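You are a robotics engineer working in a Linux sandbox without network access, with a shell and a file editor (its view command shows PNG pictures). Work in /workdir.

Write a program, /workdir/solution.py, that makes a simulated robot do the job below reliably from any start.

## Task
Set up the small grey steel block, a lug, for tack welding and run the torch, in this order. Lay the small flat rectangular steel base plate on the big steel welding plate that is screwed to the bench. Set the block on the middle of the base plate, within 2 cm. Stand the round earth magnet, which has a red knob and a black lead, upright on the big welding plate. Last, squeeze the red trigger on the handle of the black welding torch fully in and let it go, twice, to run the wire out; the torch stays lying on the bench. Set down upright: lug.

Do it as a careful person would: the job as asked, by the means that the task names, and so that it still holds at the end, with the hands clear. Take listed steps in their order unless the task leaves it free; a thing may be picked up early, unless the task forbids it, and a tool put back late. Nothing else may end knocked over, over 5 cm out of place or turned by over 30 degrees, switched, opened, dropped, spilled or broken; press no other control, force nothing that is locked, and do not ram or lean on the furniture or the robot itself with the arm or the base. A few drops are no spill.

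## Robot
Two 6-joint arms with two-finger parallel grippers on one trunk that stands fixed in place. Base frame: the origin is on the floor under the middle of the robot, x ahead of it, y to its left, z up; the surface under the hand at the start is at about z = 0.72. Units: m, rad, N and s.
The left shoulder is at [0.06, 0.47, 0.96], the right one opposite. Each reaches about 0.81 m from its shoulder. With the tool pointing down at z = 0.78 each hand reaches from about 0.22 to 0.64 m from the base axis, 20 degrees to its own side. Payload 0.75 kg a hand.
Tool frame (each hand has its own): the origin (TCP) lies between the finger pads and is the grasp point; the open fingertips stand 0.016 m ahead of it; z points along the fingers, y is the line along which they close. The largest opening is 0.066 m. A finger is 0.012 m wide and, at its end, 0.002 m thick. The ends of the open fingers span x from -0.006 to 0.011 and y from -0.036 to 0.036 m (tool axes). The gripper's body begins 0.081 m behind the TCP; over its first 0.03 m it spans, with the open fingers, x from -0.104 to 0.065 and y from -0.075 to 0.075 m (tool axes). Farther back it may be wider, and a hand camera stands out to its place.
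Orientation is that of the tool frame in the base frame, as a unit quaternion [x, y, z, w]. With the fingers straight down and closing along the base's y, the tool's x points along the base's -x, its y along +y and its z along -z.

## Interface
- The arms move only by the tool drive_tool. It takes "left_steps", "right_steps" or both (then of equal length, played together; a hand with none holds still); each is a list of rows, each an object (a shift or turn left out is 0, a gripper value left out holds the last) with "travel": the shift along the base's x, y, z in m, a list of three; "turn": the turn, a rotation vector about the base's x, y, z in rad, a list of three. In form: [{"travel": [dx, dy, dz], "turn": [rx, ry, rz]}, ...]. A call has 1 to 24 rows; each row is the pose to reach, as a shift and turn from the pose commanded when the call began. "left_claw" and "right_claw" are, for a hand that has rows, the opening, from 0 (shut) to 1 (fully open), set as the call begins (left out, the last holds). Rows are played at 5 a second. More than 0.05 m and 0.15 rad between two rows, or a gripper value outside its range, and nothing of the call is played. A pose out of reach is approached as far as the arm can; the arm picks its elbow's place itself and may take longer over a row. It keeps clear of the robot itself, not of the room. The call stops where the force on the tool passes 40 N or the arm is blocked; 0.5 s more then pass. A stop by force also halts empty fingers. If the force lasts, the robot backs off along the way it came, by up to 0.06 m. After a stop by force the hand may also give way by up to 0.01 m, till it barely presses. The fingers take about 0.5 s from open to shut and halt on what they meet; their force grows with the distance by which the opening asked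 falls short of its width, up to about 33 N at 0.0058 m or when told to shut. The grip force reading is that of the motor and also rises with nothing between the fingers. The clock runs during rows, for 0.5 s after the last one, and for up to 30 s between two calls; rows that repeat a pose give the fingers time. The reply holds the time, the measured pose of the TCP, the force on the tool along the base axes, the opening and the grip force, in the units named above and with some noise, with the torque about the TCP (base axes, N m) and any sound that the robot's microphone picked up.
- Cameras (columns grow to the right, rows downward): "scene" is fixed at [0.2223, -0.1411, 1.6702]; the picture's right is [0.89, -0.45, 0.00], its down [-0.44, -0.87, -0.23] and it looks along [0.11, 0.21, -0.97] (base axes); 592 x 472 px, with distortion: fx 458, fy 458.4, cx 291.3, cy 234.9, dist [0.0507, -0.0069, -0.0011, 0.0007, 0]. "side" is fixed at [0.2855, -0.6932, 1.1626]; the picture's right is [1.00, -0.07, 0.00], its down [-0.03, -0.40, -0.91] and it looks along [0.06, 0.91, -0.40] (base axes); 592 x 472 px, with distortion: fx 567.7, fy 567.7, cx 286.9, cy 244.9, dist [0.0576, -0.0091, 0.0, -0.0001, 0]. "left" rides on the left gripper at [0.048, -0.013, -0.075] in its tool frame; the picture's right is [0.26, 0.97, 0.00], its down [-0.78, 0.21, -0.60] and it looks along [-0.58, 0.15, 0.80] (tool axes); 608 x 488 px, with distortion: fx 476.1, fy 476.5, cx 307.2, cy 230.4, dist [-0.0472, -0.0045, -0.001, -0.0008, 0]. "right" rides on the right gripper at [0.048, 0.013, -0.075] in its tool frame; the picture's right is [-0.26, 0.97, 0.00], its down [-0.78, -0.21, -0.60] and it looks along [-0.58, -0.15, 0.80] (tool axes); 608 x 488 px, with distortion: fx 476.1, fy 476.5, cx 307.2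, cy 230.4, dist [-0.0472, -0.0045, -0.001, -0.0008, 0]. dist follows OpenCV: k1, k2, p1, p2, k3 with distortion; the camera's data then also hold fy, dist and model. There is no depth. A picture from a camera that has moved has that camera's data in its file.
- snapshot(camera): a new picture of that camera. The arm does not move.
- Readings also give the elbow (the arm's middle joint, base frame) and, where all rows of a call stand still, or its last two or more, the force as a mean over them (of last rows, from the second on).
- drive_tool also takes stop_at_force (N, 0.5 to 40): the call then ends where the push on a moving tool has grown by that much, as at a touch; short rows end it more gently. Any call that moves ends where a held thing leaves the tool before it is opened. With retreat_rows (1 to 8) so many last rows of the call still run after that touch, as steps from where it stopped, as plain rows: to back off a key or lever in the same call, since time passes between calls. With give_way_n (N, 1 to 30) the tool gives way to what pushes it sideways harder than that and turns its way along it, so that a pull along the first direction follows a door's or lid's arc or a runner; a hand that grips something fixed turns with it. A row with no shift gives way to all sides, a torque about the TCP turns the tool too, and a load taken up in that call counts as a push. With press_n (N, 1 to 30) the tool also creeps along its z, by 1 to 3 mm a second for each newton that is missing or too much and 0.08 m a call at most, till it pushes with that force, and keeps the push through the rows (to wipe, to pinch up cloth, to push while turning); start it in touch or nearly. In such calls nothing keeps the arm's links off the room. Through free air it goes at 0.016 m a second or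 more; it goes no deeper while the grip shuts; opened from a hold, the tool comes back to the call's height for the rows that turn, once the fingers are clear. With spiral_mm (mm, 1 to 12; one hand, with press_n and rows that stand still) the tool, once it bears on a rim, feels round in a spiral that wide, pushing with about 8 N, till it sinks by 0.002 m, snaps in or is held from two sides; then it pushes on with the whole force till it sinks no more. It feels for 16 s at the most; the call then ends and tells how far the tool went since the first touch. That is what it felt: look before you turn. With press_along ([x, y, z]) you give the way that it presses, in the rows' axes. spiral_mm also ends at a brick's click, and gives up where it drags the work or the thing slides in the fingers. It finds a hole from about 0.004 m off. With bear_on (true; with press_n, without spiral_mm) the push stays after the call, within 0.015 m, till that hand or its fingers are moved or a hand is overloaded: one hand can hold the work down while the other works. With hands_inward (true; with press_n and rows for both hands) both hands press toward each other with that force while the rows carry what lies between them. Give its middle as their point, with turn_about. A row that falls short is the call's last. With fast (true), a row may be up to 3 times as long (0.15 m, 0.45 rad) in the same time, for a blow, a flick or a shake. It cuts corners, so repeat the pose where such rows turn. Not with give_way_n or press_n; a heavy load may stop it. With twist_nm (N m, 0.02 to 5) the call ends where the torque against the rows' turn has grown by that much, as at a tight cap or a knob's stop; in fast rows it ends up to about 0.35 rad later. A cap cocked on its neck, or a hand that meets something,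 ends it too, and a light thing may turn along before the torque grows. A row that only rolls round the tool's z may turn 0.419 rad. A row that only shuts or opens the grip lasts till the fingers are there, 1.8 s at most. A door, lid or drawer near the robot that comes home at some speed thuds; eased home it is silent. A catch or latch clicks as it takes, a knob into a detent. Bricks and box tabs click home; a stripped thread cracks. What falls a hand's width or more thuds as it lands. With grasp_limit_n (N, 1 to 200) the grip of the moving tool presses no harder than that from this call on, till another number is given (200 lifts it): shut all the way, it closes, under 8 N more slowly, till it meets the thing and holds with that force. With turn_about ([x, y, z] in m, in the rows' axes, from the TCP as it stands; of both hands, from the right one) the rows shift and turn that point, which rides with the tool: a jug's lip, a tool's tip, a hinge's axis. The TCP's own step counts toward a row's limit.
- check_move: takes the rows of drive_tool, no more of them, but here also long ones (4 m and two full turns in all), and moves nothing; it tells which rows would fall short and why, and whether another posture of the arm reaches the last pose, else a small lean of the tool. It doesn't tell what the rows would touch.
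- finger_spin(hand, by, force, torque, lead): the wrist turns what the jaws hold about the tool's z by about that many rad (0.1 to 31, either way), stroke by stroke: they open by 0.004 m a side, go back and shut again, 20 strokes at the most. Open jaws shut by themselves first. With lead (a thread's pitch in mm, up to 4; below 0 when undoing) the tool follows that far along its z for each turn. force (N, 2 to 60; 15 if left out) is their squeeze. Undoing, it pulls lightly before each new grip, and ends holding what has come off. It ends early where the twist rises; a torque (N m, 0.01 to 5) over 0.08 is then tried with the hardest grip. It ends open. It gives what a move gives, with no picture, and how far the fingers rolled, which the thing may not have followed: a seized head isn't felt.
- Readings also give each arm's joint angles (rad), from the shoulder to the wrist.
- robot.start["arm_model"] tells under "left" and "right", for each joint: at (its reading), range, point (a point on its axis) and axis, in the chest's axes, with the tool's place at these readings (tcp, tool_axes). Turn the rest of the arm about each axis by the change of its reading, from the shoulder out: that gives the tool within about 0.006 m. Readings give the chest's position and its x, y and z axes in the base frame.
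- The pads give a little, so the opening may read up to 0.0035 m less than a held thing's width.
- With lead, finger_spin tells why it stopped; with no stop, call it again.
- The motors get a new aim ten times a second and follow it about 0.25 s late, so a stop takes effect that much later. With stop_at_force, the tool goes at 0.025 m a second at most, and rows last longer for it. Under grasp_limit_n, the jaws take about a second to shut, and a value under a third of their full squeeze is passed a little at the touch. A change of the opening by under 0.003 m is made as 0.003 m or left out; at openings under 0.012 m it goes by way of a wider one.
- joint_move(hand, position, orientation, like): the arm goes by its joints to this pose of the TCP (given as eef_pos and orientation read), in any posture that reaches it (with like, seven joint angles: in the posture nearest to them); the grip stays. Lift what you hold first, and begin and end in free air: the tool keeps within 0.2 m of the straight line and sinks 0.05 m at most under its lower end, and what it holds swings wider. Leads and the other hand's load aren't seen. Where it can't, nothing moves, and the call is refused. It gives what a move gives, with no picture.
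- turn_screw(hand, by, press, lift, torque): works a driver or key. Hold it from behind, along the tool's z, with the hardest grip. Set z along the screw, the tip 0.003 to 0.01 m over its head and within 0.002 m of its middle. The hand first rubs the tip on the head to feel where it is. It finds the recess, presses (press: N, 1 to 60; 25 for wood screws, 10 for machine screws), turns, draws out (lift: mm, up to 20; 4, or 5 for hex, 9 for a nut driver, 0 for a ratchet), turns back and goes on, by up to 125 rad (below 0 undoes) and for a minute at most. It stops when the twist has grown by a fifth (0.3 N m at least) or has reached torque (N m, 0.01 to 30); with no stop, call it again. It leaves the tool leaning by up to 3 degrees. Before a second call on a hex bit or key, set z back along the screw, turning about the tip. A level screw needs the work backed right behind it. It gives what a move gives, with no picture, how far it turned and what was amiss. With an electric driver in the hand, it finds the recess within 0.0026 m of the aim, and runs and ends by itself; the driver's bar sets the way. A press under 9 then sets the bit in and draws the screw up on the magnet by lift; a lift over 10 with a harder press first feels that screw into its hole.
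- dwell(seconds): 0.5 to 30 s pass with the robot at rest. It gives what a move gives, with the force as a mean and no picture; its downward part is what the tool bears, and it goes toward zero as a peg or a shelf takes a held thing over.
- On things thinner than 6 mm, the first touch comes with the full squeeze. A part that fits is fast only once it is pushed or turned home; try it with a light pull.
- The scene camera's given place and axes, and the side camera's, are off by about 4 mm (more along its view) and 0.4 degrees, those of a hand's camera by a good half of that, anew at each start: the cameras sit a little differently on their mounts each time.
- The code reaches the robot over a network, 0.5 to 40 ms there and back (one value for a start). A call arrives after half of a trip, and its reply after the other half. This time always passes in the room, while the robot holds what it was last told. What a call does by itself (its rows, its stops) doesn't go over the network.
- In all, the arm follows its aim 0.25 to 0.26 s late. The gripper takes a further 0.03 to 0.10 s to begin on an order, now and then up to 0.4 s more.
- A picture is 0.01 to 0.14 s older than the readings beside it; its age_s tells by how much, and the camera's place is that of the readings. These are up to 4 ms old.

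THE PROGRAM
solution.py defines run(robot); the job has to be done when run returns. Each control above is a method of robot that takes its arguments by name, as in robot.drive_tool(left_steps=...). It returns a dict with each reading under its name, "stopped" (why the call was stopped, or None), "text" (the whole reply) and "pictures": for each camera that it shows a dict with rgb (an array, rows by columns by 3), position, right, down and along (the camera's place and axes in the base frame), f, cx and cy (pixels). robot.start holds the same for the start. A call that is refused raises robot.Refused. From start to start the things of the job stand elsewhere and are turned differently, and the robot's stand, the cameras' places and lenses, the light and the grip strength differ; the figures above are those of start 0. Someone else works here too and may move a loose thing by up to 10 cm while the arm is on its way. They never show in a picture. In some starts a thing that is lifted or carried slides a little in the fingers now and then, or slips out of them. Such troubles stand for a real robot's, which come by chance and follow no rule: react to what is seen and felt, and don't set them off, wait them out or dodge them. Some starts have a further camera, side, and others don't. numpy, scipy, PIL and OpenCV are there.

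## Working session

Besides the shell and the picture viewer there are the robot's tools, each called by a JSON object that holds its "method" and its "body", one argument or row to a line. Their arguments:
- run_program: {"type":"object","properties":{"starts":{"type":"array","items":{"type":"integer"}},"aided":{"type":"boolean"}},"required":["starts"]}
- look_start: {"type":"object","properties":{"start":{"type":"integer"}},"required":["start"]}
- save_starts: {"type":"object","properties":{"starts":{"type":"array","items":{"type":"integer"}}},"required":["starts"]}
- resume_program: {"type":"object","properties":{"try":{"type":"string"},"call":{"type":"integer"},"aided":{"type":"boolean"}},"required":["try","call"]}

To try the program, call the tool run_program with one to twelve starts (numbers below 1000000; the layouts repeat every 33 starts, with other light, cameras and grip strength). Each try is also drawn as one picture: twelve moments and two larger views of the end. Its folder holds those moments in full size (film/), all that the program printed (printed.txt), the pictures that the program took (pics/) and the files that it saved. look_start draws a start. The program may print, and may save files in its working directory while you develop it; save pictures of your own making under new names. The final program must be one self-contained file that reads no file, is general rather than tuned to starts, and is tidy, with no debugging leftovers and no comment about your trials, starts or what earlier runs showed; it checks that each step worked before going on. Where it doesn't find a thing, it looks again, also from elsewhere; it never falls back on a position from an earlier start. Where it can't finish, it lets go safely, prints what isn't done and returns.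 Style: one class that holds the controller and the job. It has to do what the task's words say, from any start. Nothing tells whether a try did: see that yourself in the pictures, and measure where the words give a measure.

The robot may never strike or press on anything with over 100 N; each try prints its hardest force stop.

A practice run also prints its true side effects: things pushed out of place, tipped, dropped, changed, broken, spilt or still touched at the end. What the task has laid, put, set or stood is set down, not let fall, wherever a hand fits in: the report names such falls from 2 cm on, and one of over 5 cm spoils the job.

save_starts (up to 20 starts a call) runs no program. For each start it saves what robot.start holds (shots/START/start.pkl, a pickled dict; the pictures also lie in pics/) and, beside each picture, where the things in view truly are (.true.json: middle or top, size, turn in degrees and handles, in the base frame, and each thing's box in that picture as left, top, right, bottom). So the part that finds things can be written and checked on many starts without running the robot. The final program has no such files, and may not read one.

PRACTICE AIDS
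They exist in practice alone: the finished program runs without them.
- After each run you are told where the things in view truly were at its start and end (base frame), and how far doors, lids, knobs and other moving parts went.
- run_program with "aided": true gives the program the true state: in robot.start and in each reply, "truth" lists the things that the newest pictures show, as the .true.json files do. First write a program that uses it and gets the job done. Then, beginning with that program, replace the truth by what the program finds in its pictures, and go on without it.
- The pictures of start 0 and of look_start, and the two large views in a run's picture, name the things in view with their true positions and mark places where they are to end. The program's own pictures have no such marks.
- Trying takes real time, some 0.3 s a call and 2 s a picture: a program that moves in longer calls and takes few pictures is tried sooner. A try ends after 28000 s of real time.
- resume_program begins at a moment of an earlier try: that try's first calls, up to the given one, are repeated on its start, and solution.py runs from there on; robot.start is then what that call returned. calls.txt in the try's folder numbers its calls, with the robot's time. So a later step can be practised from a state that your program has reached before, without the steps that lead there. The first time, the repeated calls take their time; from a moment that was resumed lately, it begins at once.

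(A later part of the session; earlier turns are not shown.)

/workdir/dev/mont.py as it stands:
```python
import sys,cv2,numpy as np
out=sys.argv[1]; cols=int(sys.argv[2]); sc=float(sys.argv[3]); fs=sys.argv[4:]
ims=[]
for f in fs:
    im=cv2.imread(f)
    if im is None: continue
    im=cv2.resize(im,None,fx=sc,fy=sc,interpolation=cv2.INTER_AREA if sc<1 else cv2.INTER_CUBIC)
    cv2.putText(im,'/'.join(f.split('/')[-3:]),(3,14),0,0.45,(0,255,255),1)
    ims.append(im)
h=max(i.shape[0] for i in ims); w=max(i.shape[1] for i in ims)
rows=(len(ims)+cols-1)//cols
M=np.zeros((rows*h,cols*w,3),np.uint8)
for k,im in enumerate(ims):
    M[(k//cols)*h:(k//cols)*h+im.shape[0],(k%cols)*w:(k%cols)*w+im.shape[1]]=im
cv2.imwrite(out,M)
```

View /workdir/view/a.png

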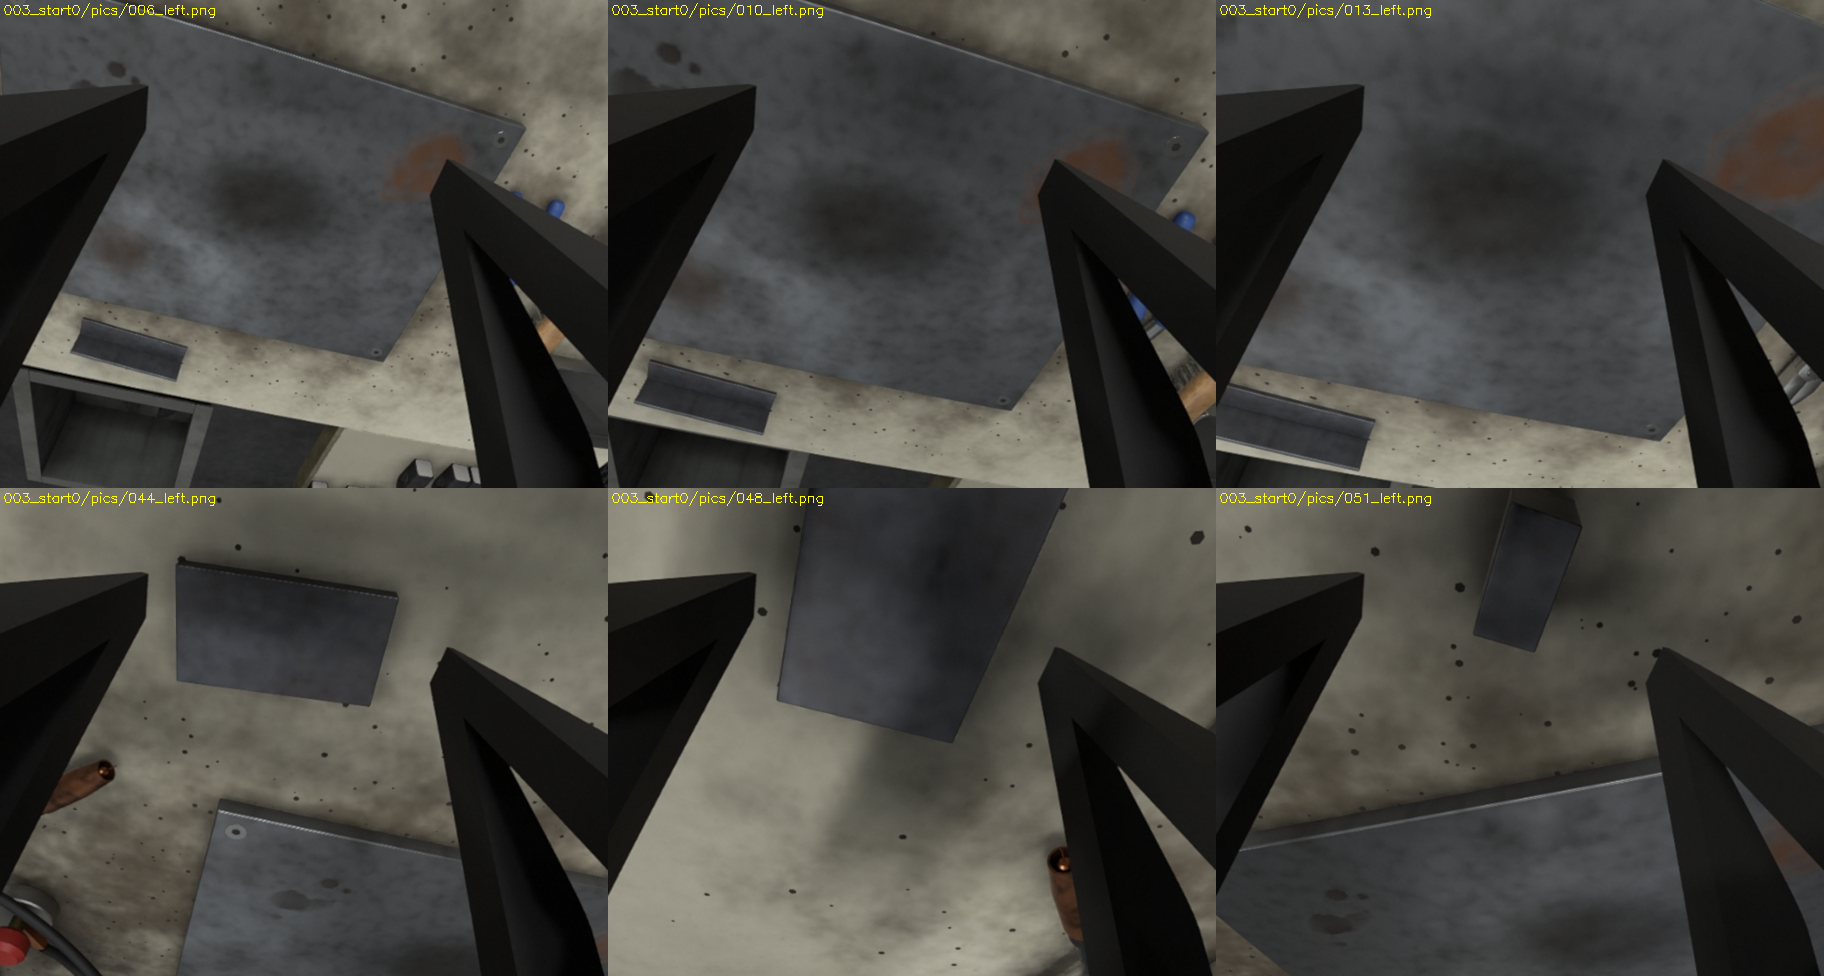

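View /workdir/runs/003_start0/film.png

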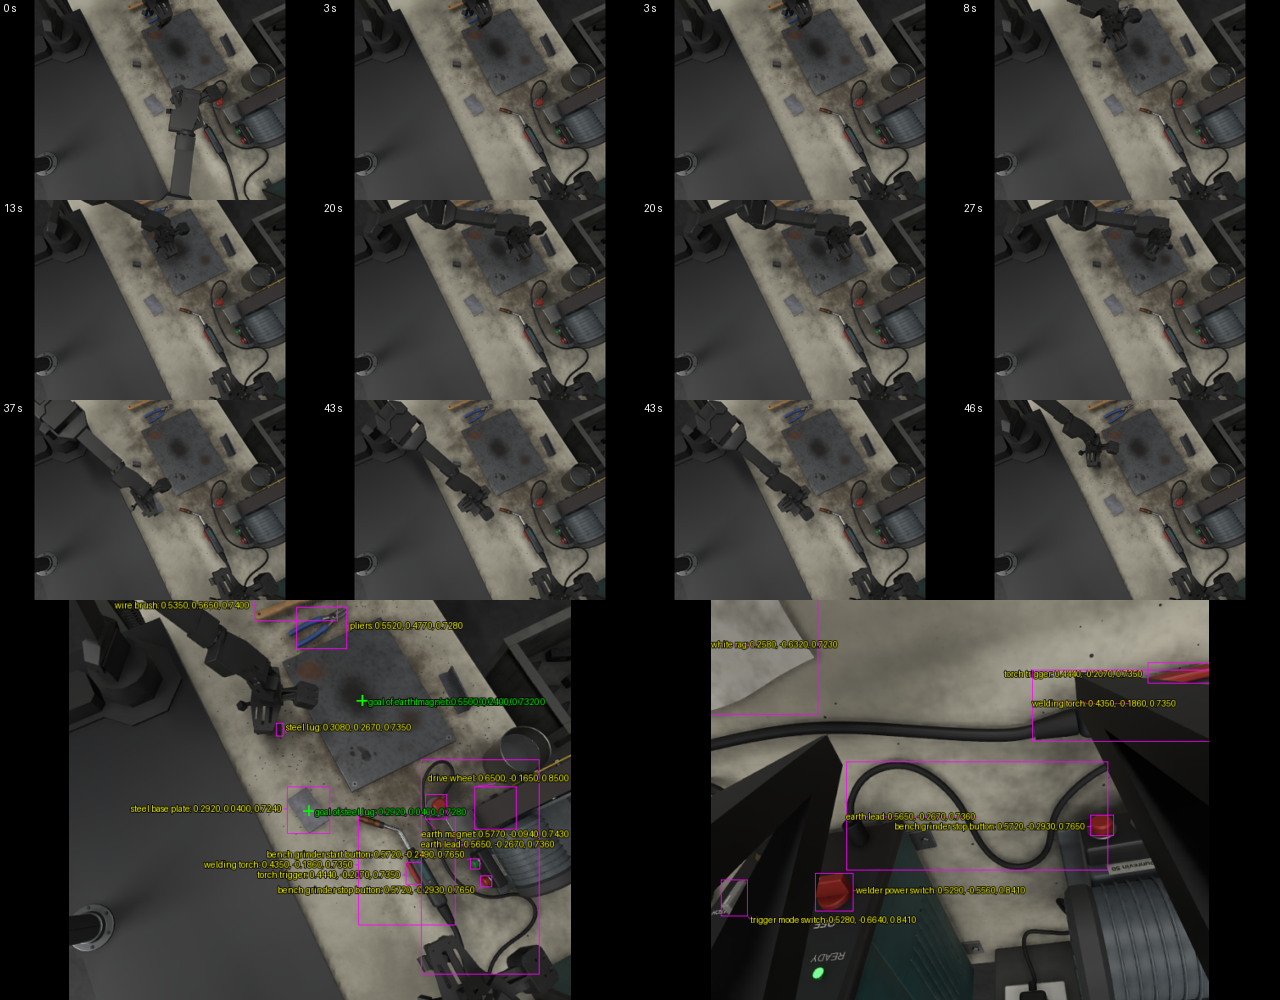

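```bash
cd /workdir; cat > dev/common.py <<'E'
import numpy as np, cv2, pickle, json, glob, os
from scipy.spatial.transform import Rotation as Rot
class Cam:
    def __init__(s,p):
        s.rgb=p['rgb']; s.p=np.array(p['position'],float)
        s.R=Rot.from_matrix(np.array([p['right'],p['down'],p['along']],float).T).as_matrix()
        s.K=np.array([[p['f'],0,p['cx']],[0,p.get('fy',p['f']),p['cy']],[0,0,1.]]); s.dist=np.array(p.get('dist',[0]*5),float)
    def proj(s,X):
        X=np.asarray(X,float); c=(X-s.p)@s.R
        z=np.maximum(c[...,2],1e-3); x=c[...,0]/z; y=c[...,1]/z
        k1,k2,p1,p2,k3=s.dist; r2=np.minimum(x*x+y*y,2); g=1+r2*(k1+r2*(k2+r2*k3))
        return np.stack([s.K[0,0]*(x*g+2*p1*x*y+p2*(r2+2*x*x))+s.K[0,2], s.K[1,1]*(y*g+p1*(r2+2*y*y)+2*p2*x*y)+s.K[1,2]],-1)
    def rays(s,uv):
        n=cv2.undistortPoints(np.asarray(uv,float).reshape(-1,1,2),s.K,s.dist).reshape(-1,2)
        return np.c_[n,np.ones(len(n))]@s.R.T
    def on(s,uv,z):
        d=s.rays(uv); return s.p+d*((z-s.p[2])/d[:,2])[:,None]
def loadpic(f):
    p=json.load(open(f.replace('.png','.json'))); p['rgb']=cv2.imread(f)[...,::-1].copy(); return p
def start(i):
    s=pickle.load(open(f'/workdir/shots/{i}/start.pkl','rb')); T={}
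    for f in glob.glob(f'/workdir/shots/{i}/pics/*.true.json'):
        for t in json.load(open(f))['things']: T[t['name']]=t
    return s,T
STARTS=sorted(int(os.path.basename(p)) for p in glob.glob('/workdir/shots/*'))
def save(f,rgb): cv2.imwrite(f,np.ascontiguousarray(rgb[...,::-1]))
E
cat > dev/fing.py <<'E'
from common import *
for h in ['left','right']:
  for i in STARTS[:14]:
    s,T=start(i); c=Cam(s['pictures'][h]); R=Rot.from_quat(s[h+'_orientation']).as_matrix(); p=np.array(s[h+'_eef_pos'])
    print(h,i,c.rgb.shape,np.round(c.K[[0,1,0,1],[0,1,2,2]],1),c.dist[:2],np.round(R.T@(c.p-p)*1000,1),np.round((R.T@c.R)[:,2],3),np.round((R.T@c.R)[:,0],3))
E
cd dev; python3 fing.py; cd ..; python3 dev/mont.py view/a.png 4 0.75 shots/{1,2,3,4,5,6,7,8,9,10,11,12}/pics/000_right.png
```

```text
left 0 (488, 608, 3) [476.1 476.5 307.2 230.4] [-0.0472 -0.0045] [ 47.  -12.4 -75.6] [-0.576  0.153  0.803] [ 0.255  0.967 -0.001]
left 1 (488, 608, 3) [476.1 476.5 307.2 230.4] [-0.0472 -0.0045] [ 47.1 -12.8 -74.9] [-0.577  0.153  0.802] [ 0.256  0.967 -0.001]
left 2 (488, 608, 3) [476.1 476.5 307.2 230.4] [-0.0472 -0.0045] [ 47.  -13.  -75.3] [-0.575  0.153  0.804] [ 0.255  0.967 -0.001]
left 3 (488, 608, 3) [476.1 476.5 307.2 230.4] [-0.0472 -0.0045] [ 47.  -12.9 -75.7] [-0.576  0.154  0.803] [ 0.256  0.967 -0.002]
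left 4 (488, 608, 3) [476.1 476.5 307.2 230.4] [-0.0472 -0.0045] [ 46.8 -12.  -75.5] [-0.576  0.151  0.803] [0.254 0.967 0.   ]
left 5 (488, 608, 3) [476.1 476.5 307.2 230.4] [-0.0472 -0.0045] [ 46.6 -12.1 -75.3] [-0.576  0.152  0.803] [0.255 0.967 0.   ]
left 6 (488, 608, 3) [476.1 476.5 307.2 230.4] [-0.0472 -0.0045] [ 48.1 -13.1 -75.4] [-0.577  0.152  0.803] [0.256 0.967 0.   ]
left 7 (488, 608, 3) [476.1 476.5 307.2 230.4] [-0.0472 -0.0045] [ 47.4 -13.5 -75.6] [-0.575  0.154  0.804] [ 0.256  0.967 -0.002]
left 8 (488, 608, 3) [476.1 476.5 307.2 230.4] [-0.0472 -0.0045] [ 47.4 -13.3 -75.6] [-0.574  0.156  0.804] [ 0.259  0.966 -0.002]
left 9 (488, 608, 3) [476.1 476.5 307.2 230.4] [-0.0472 -0.0045] [ 47.3 -12.1 -75.3] [-0.577  0.152  0.802] [ 0.255  0.967 -0.   ]
left 10 (488, 608, 3) [476.1 476.5 307.2 230.4] [-0.0472 -0.0045] [ 47.7 -13.3 -75.3] [-0.575  0.154  0.804] [ 0.258  0.966 -0.   ]
left 11 (488, 608, 3) [476.1 476.5 307.2 230.4] [-0.0472 -0.0045] [ 46.8 -12.8 -75.7] [-0.576  0.152  0.803] [ 0.255  0.967 -0.   ]
left 12 (488, 608, 3) [476.1 476.5 307.2 230.4] [-0.0472 -0.0045] [ 47.8 -13.1 -75.2] [-0.577  0.153  0.803] [0.256 0.967 0.   ]
left 13 (488, 608, 3) [476.1 476.5 307.2 230.4] [-0.0472 -0.0045] [ 47.8 -13.2 -75.2] [-0.577  0.154  0.802] [ 0.255  0.967 -0.002]
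right 0 (488, 608, 3) [476.1 476.5 307.2 230.4] [-0.0472 -0.0045] [ 47.7  11.4 -75.1] [-0.576 -0.153  0.803] [-0.258  0.966 -0.001]
right 1 (488, 608, 3) [476.1 476.5 307.2 230.4] [-0.0472 -0.0045] [ 47.9  12.6 -74.8] [-0.576 -0.155  0.803] [-0.257  0.966  0.002]
right 2 (488, 608, 3) [476.1 476.5 307.2 230.4] [-0.0472 -0.0045] [ 48.8  12.6 -75.1] [-0.577 -0.155  0.802] [-0.257  0.966  0.001]
right 3 (488, 608, 3) [476.1 476.5 307.2 230.4] [-0.0472 -0.0045] [ 47.8  11.9 -75.4] [-0.577 -0.153  0.802] [-0.256  0.967 -0.   ]
right 4 (488, 608, 3) [476.1 476.5 307.2 230.4] [-0.0472 -0.0045] [ 47.6  11.9 -75.2] [-0.577 -0.155  0.802] [-0.257  0.966  0.001]
right 5 (488, 608, 3) [476.1 476.5 307.2 230.4] [-0.0472 -0.0045] [ 47.9  12.1 -75. ] [-0.576 -0.154  0.803] [-0.256  0.967  0.002]
right 6 (488, 608, 3) [476.1 476.5 307.2 230.4] [-0.0472 -0.0045] [ 47.4  13.5 -75.1] [-0.576 -0.152  0.803] [-0.257  0.967 -0.001]
right 7 (488, 608, 3) [476.1 476.5 307.2 230.4] [-0.0472 -0.0045] [ 48.2  12.8 -75.1] [-0.576 -0.152  0.804] [-0.256  0.967 -0.001]
right 8 (488, 608, 3) [476.1 476.5 307.2 230.4] [-0.0472 -0.0045] [ 48.3  12.6 -75.1] [-0.575 -0.152  0.804] [-0.254  0.967  0.001]
right 9 (488, 608, 3) [476.1 476.5 307.2 230.4] [-0.0472 -0.0045] [ 47.3  12.3 -75.1] [-0.576 -0.153  0.803] [-0.257  0.966  0.   ]
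right 10 (488, 608, 3) [476.1 476.5 307.2 230.4] [-0.0472 -0.0045] [ 48.4  12.7 -75.2] [-0.574 -0.153  0.804] [-0.256  0.967  0.001]
right 11 (488, 608, 3) [476.1 476.5 307.2 230.4] [-0.0472 -0.0045] [ 48.5  12.3 -75.2] [-0.576 -0.154  0.803] [-0.258  0.966  0.001]
right 12 (488, 608, 3) [476.1 476.5 307.2 230.4] [-0.0472 -0.0045] [ 48.1  12.9 -75. ] [-0.576 -0.152  0.803] [-0.256  0.967 -0.001]
right 13 (488, 608, 3) [476.1 476.5 307.2 230.4] [-0.0472 -0.0045] [ 48.3  13.  -75.3] [-0.575 -0.152  0.804] [-0.256  0.967 -0.   ]
```

View /workdir/view/a.png

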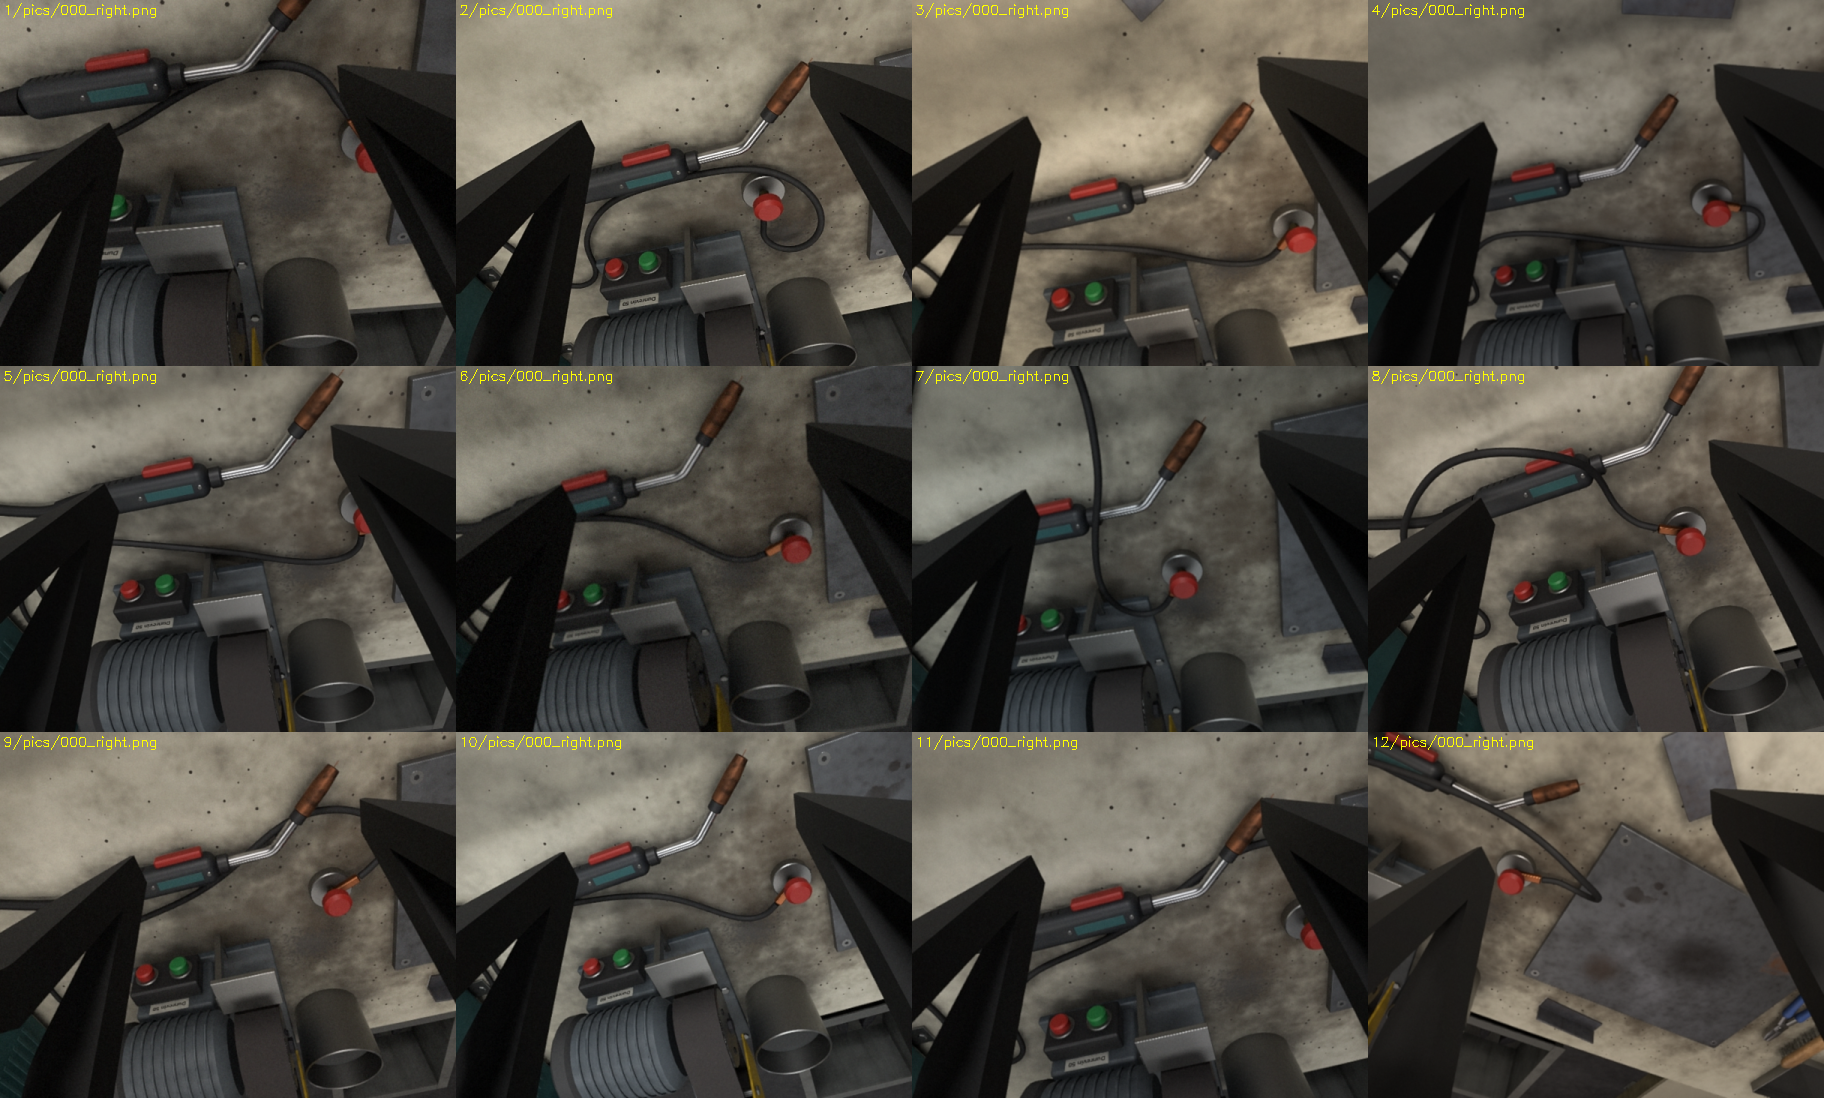

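```bash
cd /workdir; cat > dev/gt.py <<'E'
"""dev ground truth: planar bundle adjustment of start pictures on the bench texture"""
from common import *
from scipy.optimize import least_squares
RES=0.001; X0,Y0,NX,NY=0.15,-0.62,640,1200
def bench(T):
    w=T['welding plate']; a=np.radians(w['yaw']+90); R=Rot.from_euler('z',a).as_matrix()
    t=np.array([*w['top'][:2],0])-R@np.array([.55,.24,0]); return R,t
gx,gy=np.meshgrid(X0+RES*np.arange(NX),Y0+RES*np.arange(NY),indexing='ij')
G=np.stack([gx,gy,np.full_like(gx,.72)],-1)
def ortho(c,B,img=None,G=G):
    W=G@B[0].T+B[1]; uv=c.proj(W).astype(np.float32)
    cc=(W-c.p)@c.R; ok=(cc[...,2]>0.02)&(np.hypot(cc[...,0],cc[...,1])<1.2*cc[...,2])
    h,w=c.rgb.shape[:2]; ok&=(uv[...,0]>1)&(uv[...,0]<w-2)&(uv[...,1]>1)&(uv[...,1]<h-2)
    o=cv2.remap(c.rgb if img is None else img,uv[...,0],uv[...,1],cv2.INTER_CUBIC); o[~ok]=0
    return o,ok
if __name__=='__main__':
    st=[]
    for i in STARTS:
        s,T=start(i); o,ok=ortho(Cam(s['pictures']['scene']),bench(T))
        o=o.astype(np.float32); o[~ok]=np.nan; st.append(o.astype(np.float16))
    st=np.array(st)
    m=np.concatenate([np.nanmedian(st[:,k:k+80].astype(np.float32),0) for k in range(0,NX,80)])
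    m=np.nan_to_num(m); np.save('map0.npy',m)
    save('../view/a.png',np.clip(m*1.3,0,255).astype(np.uint8)[::-1,::-1])
E
cd dev; python3 gt.py 2>&1 | tail -3
```

```text
(no output)
```

View /workdir/view/a.png

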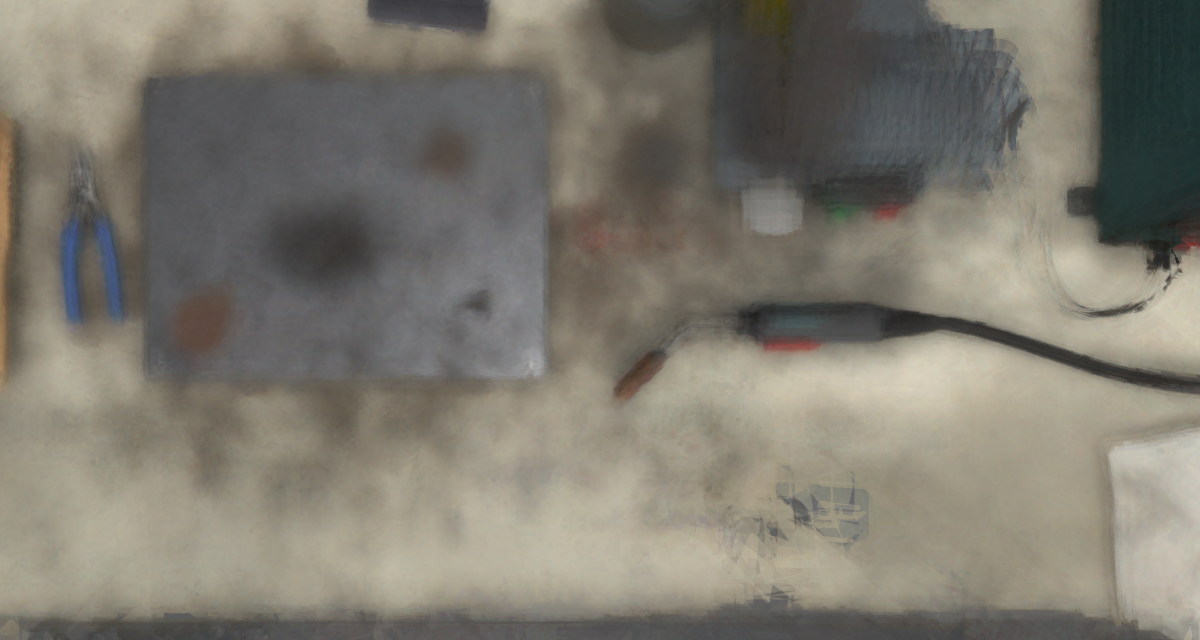

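```bash
cd /workdir; cat > dev/ba.py <<'E'
from gt import *
import scipy.sparse as sp
sift=cv2.SIFT_create(3000,contrastThreshold=0.012)
def feats(c,B,hand):
    o,ok=ortho(c,B); g=o.astype(np.float32).mean(-1)
    lg=np.log(g+8); f=o.astype(np.float32)+8
    blue=cv2.GaussianBlur(np.log(f[...,2]/f[...,0]),(0,0),2)
    gs=cv2.GaussianBlur(g,(0,0),3)
    good=ok&(gs>0.45*np.percentile(gs[ok],90))
    for x0,x1,y0,y1 in [(.39,.73,.01,.6),(.53,.8,-.7,-.1),(.64,.8,-.7,.1),(.42,.5,-.7,-.1),(0,.19,-.7,.7),(.1,.39,-.7,-.5)]:
        good&=~((gx>x0)&(gx<x1)&(gy>y0)&(gy<y1))
    good=cv2.erode(good.astype(np.uint8),np.ones((9,9)))
    hp=cv2.GaussianBlur(lg,(0,0),0.8)-cv2.GaussianBlur(lg,(0,0),20)
    im=np.clip(128+hp*350,0,255).astype(np.uint8)
    k,d=sift.detectAndCompute(im,good)
    if d is None: return None
    p=np.array([q.pt for q in k]); P=np.c_[X0+RES*p[:,1],Y0+RES*p[:,0],np.full(len(p),.72)]
    W=P@B[0].T+B[1]; ray=(W-c.p)@c.R
    return dict(P=P[:,:2],d=d,ray=ray/ray[:,2:],size=np.array([q.size for q in k]))
def match(a,b,rad=0.06):
    m=cv2.BFMatcher().knnMatch(a['d'],b['d'],k=2)
    m=np.array([(x[0].queryIdx,x[0].trainIdx) for x in m if len(x)==2 and x[0].distance<0.8*x[1].distance]).reshape(-1,2)
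    m=m[np.linalg.norm(a['P'][m[:,0]]-b['P'][m[:,1]],axis=1)<rad]
    if len(m)<12: return None
    H,inl=cv2.findHomography(a['P'][m[:,0]]*1000,b['P'][m[:,1]]*1000,cv2.RANSAC,1.5)
    if H is None or inl.sum()<12: return None
    return m[inl.ravel()>0]
if __name__=='__main__':
    V=[]
    for i in STARTS:
        s,T=start(i); B=bench(T)
        for n in ['scene','left','right']:
            c=Cam(s['pictures'][n]); f=feats(c,B,n!='scene')
            if f is None or len(f['P'])<30: continue
            V.append(dict(i=i,n=n,f=f,p=B[0].T@(c.p-B[1]),R=B[0].T@c.R,B=B,pw=c.p,Rw=c.R))
    print(len(V))
    M=[]
    for a in range(len(V)):
        for b in range(a):
            m=match(V[a]['f'],V[b]['f'])
            if m is not None:
                m=m[np.random.permutation(len(m))[:40]]; M.append((a,b,m))
    print(len(M)); pickle.dump((V,M),open('ba_m.pkl','wb'))
E
cd dev; time python3 ba.py
```

```text
120Traceback (most recent call last):
  File "/workdir/dev/ba.py", line 40, in <module>
    m=match(V[a]['f'],V[b]['f'])
  File "/workdir/dev/ba.py", line 23, in match
    m=m[np.linalg.norm(a['P'][m[:,0]]-b['P'][m[:,1]],axis=1)<rad]
                       ~~~~~~^^^^^^^^
IndexError: arrays used as indices must be of integer (or boolean) type

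real	1m15.820s
user	1m34.076s
sys	0m6.172s
```

```bash
cd /workdir/dev; sed -i 's/\]).reshape(-1,2)$/],int).reshape(-1,2)/' ba.py; time python3 ba.py
cat > ba2.py <<'E'
from gt import *
import scipy.sparse as sp
V,M=pickle.load(open('ba_m.pkl','rb'))
n=len(V); deg=np.zeros(n,int)
for a,b,m in M: deg[a]+=len(m); deg[b]+=len(m)
A=np.concatenate([np.full(len(m),a) for a,b,m in M]); Bi=np.concatenate([np.full(len(m),b) for a,b,m in M])
ra=np.concatenate([V[a]['f']['ray'][m[:,0]]@V[a]['R'].T for a,b,m in M]); rb=np.concatenate([V[b]['f']['ray'][m[:,1]]@V[b]['R'].T for a,b,m in M])
P0=np.array([v['p'] for v in V]); sc=np.array([v['n']=='scene' for v in V])
sig=np.where(sc[:,None],[.003,.003,.005,.005,.005,.005],[.03,.03,.03,.2,.2,.2])
def gp(x,I,r):
    d=Rot.from_rotvec(x[:,3:]).as_matrix()[I]; d=np.einsum('nij,nj->ni',d,r); p=(P0+x[:,:3])[I]
    return (p+d*((.72-p[:,2])/d[:,2])[:,None])[:,:2]
x=np.zeros((n,6))
for it in range(25):
    ga,gb=gp(x,A,ra),gp(x,Bi,rb); r=(ga-gb)
    Ja=np.stack([(gp(x+1e-6*np.eye(6)[k],A,ra)-ga)/1e-6 for k in range(6)],-1); Jb=-np.stack([(gp(x+1e-6*np.eye(6)[k],Bi,rb)-gb)/1e-6 for k in range(6)],-1)
    s=max(0.0006,0.02*0.6**it); w=1/np.sqrt(1+(np.linalg.norm(r,axis=1)/s)**2)/0.005
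    N=len(A); rows=np.repeat(np.arange(2*N),6)
    J=sp.csr_matrix(((Ja*w[:,None,None]).ravel(),(rows,(A[:,None,None]*6+np.arange(6)+np.zeros((1,2,1),int)).ravel())),shape=(2*N,6*n))+sp.csr_matrix(((Jb*w[:,None,None]).ravel(),(rows,(Bi[:,None,None]*6+np.arange(6)+np.zeros((1,2,1),int)).ravel())),shape=(2*N,6*n))
    H=(J.T@J).toarray()+np.diag(1/sig.ravel()**2); g=J.T@(r*w[:,None]).ravel()+(x/sig**2).ravel()
    x-=np.linalg.solve(H,g).reshape(n,6)
print('median resid mm',np.median(np.linalg.norm(r,axis=1))*1000)
print('scene',np.round(x[sc].mean(0)*1000,1),np.round(x[sc].std(0)*1000,1))
out={}
for k,v in enumerate(V):
    B=v['B']; dp=B[0]@x[k,:3]; w=B[0]@x[k,3:]
    out[v['i'],v['n']]=(v['pw']+dp,Rot.from_rotvec(w).as_matrix()@v['Rw'],deg[k])
    if v['n']!='scene' and deg[k]>300:
        s,T=start(v['i']); h=v['n']; tcp=np.array(s[h+'_eef_pos'])
        t2=v['pw']+dp+Rot.from_rotvec(w).apply(tcp-v['pw'])
        sh=np.array([.06,.47 if h=='left' else -.47]); a=np.arctan2(*(tcp[:2]-sh)[::-1]); Rz=Rot.from_euler('z',-a)
        print(v['i'],h,deg[k],'r %.2f'%np.linalg.norm(tcp[:2]-sh),'tcp err(rad,tan,z)',np.round(Rz.apply(t2-tcp)*1000,1),'rot',np.round(np.degrees(Rz.apply(w)),2))
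pickle.dump(out,open('ba_out.pkl','wb'))
E
python3 ba2.py
```

```text
120
1397
median resid mm 0.5477549008323103
scene [ 0.  -0.  -0.5 -0.2  0.  -0.4] [1.5 1.1 3.9 3.3 3.9 3.6]
0 left 1028 r 0.42 tcp err(rad,tan,z) [-3.4  1.   6. ] rot [-1.11 -0.56  1.72]
1 left 416 r 0.41 tcp err(rad,tan,z) [ 2.2 13.  -1. ] rot [ 0.38  3.81 -3.26]
2 left 873 r 0.41 tcp err(rad,tan,z) [-0.1  3.   0.3] rot [ 2.35  1.39 -3.64]
3 left 362 r 0.35 tcp err(rad,tan,z) [-4.6 -0.1  1.4] rot [-2.17  0.65  0.03]
3 right 584 r 0.46 tcp err(rad,tan,z) [1.8 4.5 4.6] rot [ 2.23 -1.23 -0.67]
4 left 359 r 0.41 tcp err(rad,tan,z) [-1.7 -2.4 -0.1] rot [-1.9   0.87 -2.51]
4 right 633 r 0.44 tcp err(rad,tan,z) [-2.3 -2.7  0.9] rot [ 0.97  1.38 -0.73]
6 left 751 r 0.40 tcp err(rad,tan,z) [ 0.6 -2.2  4.5] rot [-2.15 -2.22  2.23]
7 left 497 r 0.44 tcp err(rad,tan,z) [-0.6  2.5 -1.3] rot [3.11 0.47 2.58]
7 right 465 r 0.45 tcp err(rad,tan,z) [-4.3 -4.6  2.9] rot [1.92 1.8  0.68]
8 left 880 r 0.46 tcp err(rad,tan,z) [ 1.7 -1.6  5. ] rot [-0.7  -0.81  1.75]
10 left 986 r 0.39 tcp err(rad,tan,z) [0.9 2.7 1.6] rot [ 0.33  0.3  -1.86]
10 right 495 r 0.47 tcp err(rad,tan,z) [1.7 5.5 3.6] rot [ 2.36 -3.   -4.74]
11 left 588 r 0.46 tcp err(rad,tan,z) [-4.5  2.7 -0.9] rot [-1.49  0.93  1.96]
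11 right 312 r 0.42 tcp err(rad,tan,z) [-1.1  4.6  4.6] rot [ 4.84 -1.7  -0.18]
12 right 614 r 0.28 tcp err(rad,tan,z) [ 1.7 -3.1  1.9] rot [-1.59  0.57 -0.47]
13 left 454 r 0.42 tcp err(rad,tan,z) [-6.7  3.4  0.4] rot [-0.94  2.87 -0.75]
13 right 375 r 0.48 tcp err(rad,tan,z) [ 2.7  7.5 -1.3] rot [ 1.82 -3.65  2.58]
14 left 374 r 0.42 tcp err(rad,tan,z) [-2.1  7.8 -2.4] rot [ 2.53  2.07 -1.85]
14 right 521 r 0.46 tcp err(rad,tan,z) [ 5.   2.1 -0.7] rot [-1.12 -1.21  0.82]
15 left 791 r 0.39 tcp err(rad,tan,z) [-3.7 -2.3  2.9] rot [-2.95 -0.42 -0.44]
16 left 1013 r 0.38 tcp err(rad,tan,z) [-1.7  1.1  2.3] rot [-1.07 -0.09  0.04]
16 right 308 r 0.44 tcp err(rad,tan,z) [-4.  -1.7 -2.5] rot [ 3.3   1.12 -4.13]
20 left 828 r 0.44 tcp err(rad,tan,z) [-2.8  1.9 -1.5] rot [-1.29  0.07 -4.2 ]
21 left 456 r 0.44 tcp err(rad,tan,z) [5.5 0.7 1.4] rot [ 0.9  -1.78 -1.89]
22 left 688 r 0.42 tcp err(rad,tan,z) [ 4.6  1.5 -6.9] rot [ 2.22 -0.1  -2.08]
24 left 404 r 0.41 tcp err(rad,tan,z) [0.2 1.8 2.3] rot [ 1.08 -1.55 -0.36]
25 right 692 r 0.47 tcp err(rad,tan,z) [ 2.9 -2.3 -2.6] rot [-2.24  0.28 -1.19]
26 left 1072 r 0.42 tcp err(rad,tan,z) [-0.9 -2.   1.9] rot [0.37 0.22 1.23]
26 right 360 r 0.45 tcp err(rad,tan,z) [1.7 5.5 2. ] rot [ 0.68 -2.22 -0.4 ]
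27 left 989 r 0.43 tcp err(rad,tan,z) [-0.3  3.6  2.1] rot [ 1.21  1.21 -0.55]
28 right 423 r 0.21 tcp err(rad,tan,z) [ 1.2 -5.3  3.8] rot [-2.4   0.44 -1.19]
29 left 407 r 0.40 tcp err(rad,tan,z) [-3.5 -2.7  5.1] rot [-3.23 -0.52  2.52]
30 left 1190 r 0.41 tcp err(rad,tan,z) [-2.3  0.6  2.1] rot [0.47 0.13 1.44]
30 right 469 r 0.45 tcp err(rad,tan,z) [ 1.7 -1.6  2.6] rot [ 2.17 -1.12 -2.07]
32 left 389 r 0.43 tcp err(rad,tan,z) [-2.7  5.9 -0.8] rot [-1.49  1.53  2.83]
33 left 697 r 0.40 tcp err(rad,tan,z) [ 0.4 -3.3  2.3] rot [-1.04 -0.62  2.18]
34 right 489 r 0.45 tcp err(rad,tan,z) [2.5 1.1 0.6] rot [-3.01 -0.31  4.65]
66 left 509 r 0.39 tcp err(rad,tan,z) [-2.6  0.4 -1.8] rot [-0.85 -0.8   1.95]
100 left 369 r 0.39 tcp err(rad,tan,z) [-0.   4.5  0.4] rot [ 1.09  3.56 -3.38]
100 right 342 r 0.48 tcp err(rad,tan,z) [1.5 2.1 4.9] rot [-2.51 -0.04  4.76]
1000 left 490 r 0.43 tcp err(rad,tan,z) [0.2 0.5 1.3] rot [ 0.62  0.43 -1.51]
real	1m34.324s
user	2m7.992s
sys	0m7.176s
```

```bash
cd /workdir/dev; cat > stack.py <<'E'
from gt import *
import sys
O=pickle.load(open('ba_out.pkl','rb'))
def cams(names,mindeg=250):
    for (i,n),(p,R,d) in O.items():
        if n in names and d>=mindeg:
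            s,T=start(i); c=Cam(s['pictures'][n]); c.p=p; c.R=R
            yield i,n,c,bench(T),T
def stack(L,x0,x1,y0,y1,z,res):
    gx,gy=np.meshgrid(np.arange(x1,x0,-res),np.arange(y1,y0,-res),indexing='ij'); G=np.stack([gx,gy,np.full_like(gx,z)],-1)
    st=[]
    for i,n,c,B,T in L:
        o,ok=ortho(c,B,G=G); o=o.astype(np.float32); o[~ok]=np.nan; st.append(o.astype(np.float16))
    st=np.array(st)
    import warnings; warnings.simplefilter('ignore')
    m=np.concatenate([np.nanmedian(st[:,k:k+80].astype(np.float32),0) for k in range(0,len(gx),80)])
    m=np.clip(np.nan_to_num(m)*1.6,0,255).astype(np.uint8)
    st=0.05 if x1-x0>0.2 else 0.01
    for x in np.arange(np.ceil(x0/st)*st,x1,st):
        r=int(round((x1-x)/res)); cv2.line(m,(0,r),(8,r),(255,255,0)); cv2.putText(m,'%.2f'%x,(10,r+4),0,.35,(255,255,0))
    for y in np.arange(np.ceil(y0/st)*st,y1,st):
        r=int(round((y1-y)/res)); cv2.line(m,(r,0),(r,8),(255,255,0)); cv2.putText(m,'%.2f'%y,(r-14,20),0,.35,(255,255,0))
    cv2.putText(m,'z=%.3f'%z,(60,50),0,.6,(0,255,255))
    return m
if __name__=='__main__':
    L=list(cams(['scene']))
    print(len(L))
    a=stack(L,.38,.74,0,.46,.732,.0008)
    ims=[stack(L,.48,.84,-.42,0.04,z,.0008) for z in [.78,.80,.82,.85,.90]]
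    save('../view/a.png',np.vstack([np.hstack([a]+ims[:2]),np.hstack(ims[2:])]))
E
python3 stack.py
```

```text
38
```

View /workdir/view/a.png

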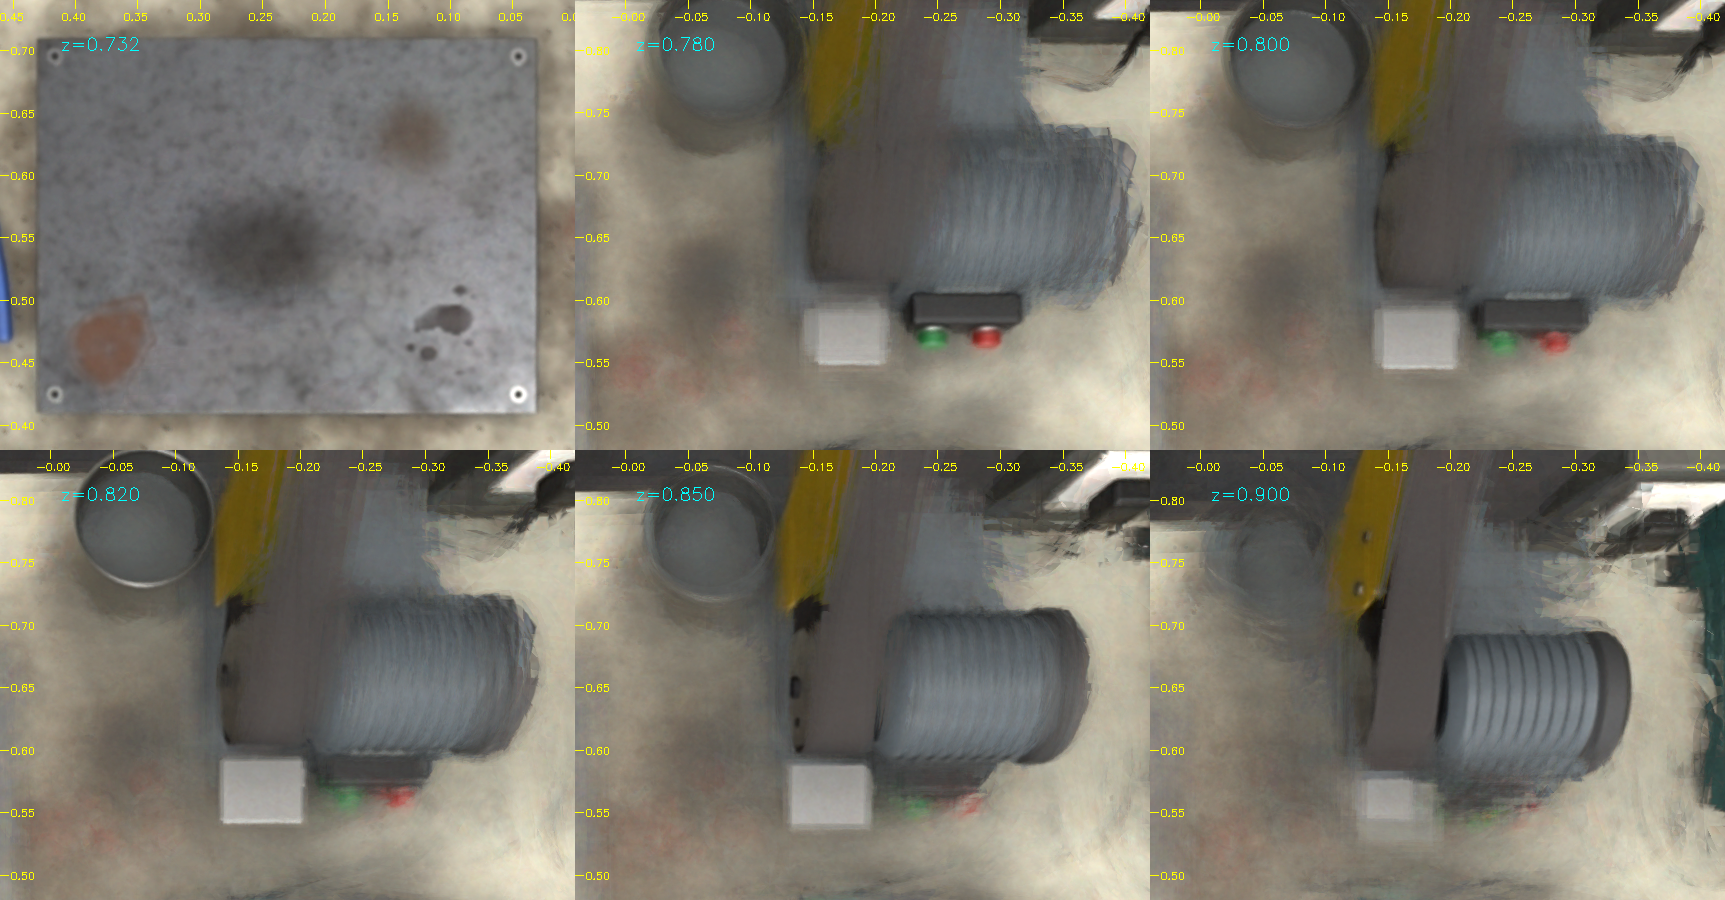

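```bash
cd /workdir/dev; cat > st2.py <<'E'
from stack import *
L=list(cams(['scene'])); H=list(cams(['right'],200)); print(len(H))
a=stack(H,.37,.52,-.36,0.0,.735,.0004); b=stack(H,.37,.52,-.36,0.0,.750,.0004)
c=stack(L,.37,.52,-.36,0.0,.735,.0004); d=stack(L,.37,.52,-.36,0.0,.750,.0004)
I=(np.eye(3),np.zeros(3))
Lp=[(i,n,cc,I,T) for i,n,cc,B,T in L]
e=stack(Lp,0,.3,-.72,0.72,.80,.0016); f=stack(Lp,0,.3,-.72,0.72,.84,.0016)
save('../view/a.png',np.vstack([np.hstack([a,b]),np.hstack([c,d]),np.hstack([e,f])]))
E
python3 st2.py
```

```text
19
```

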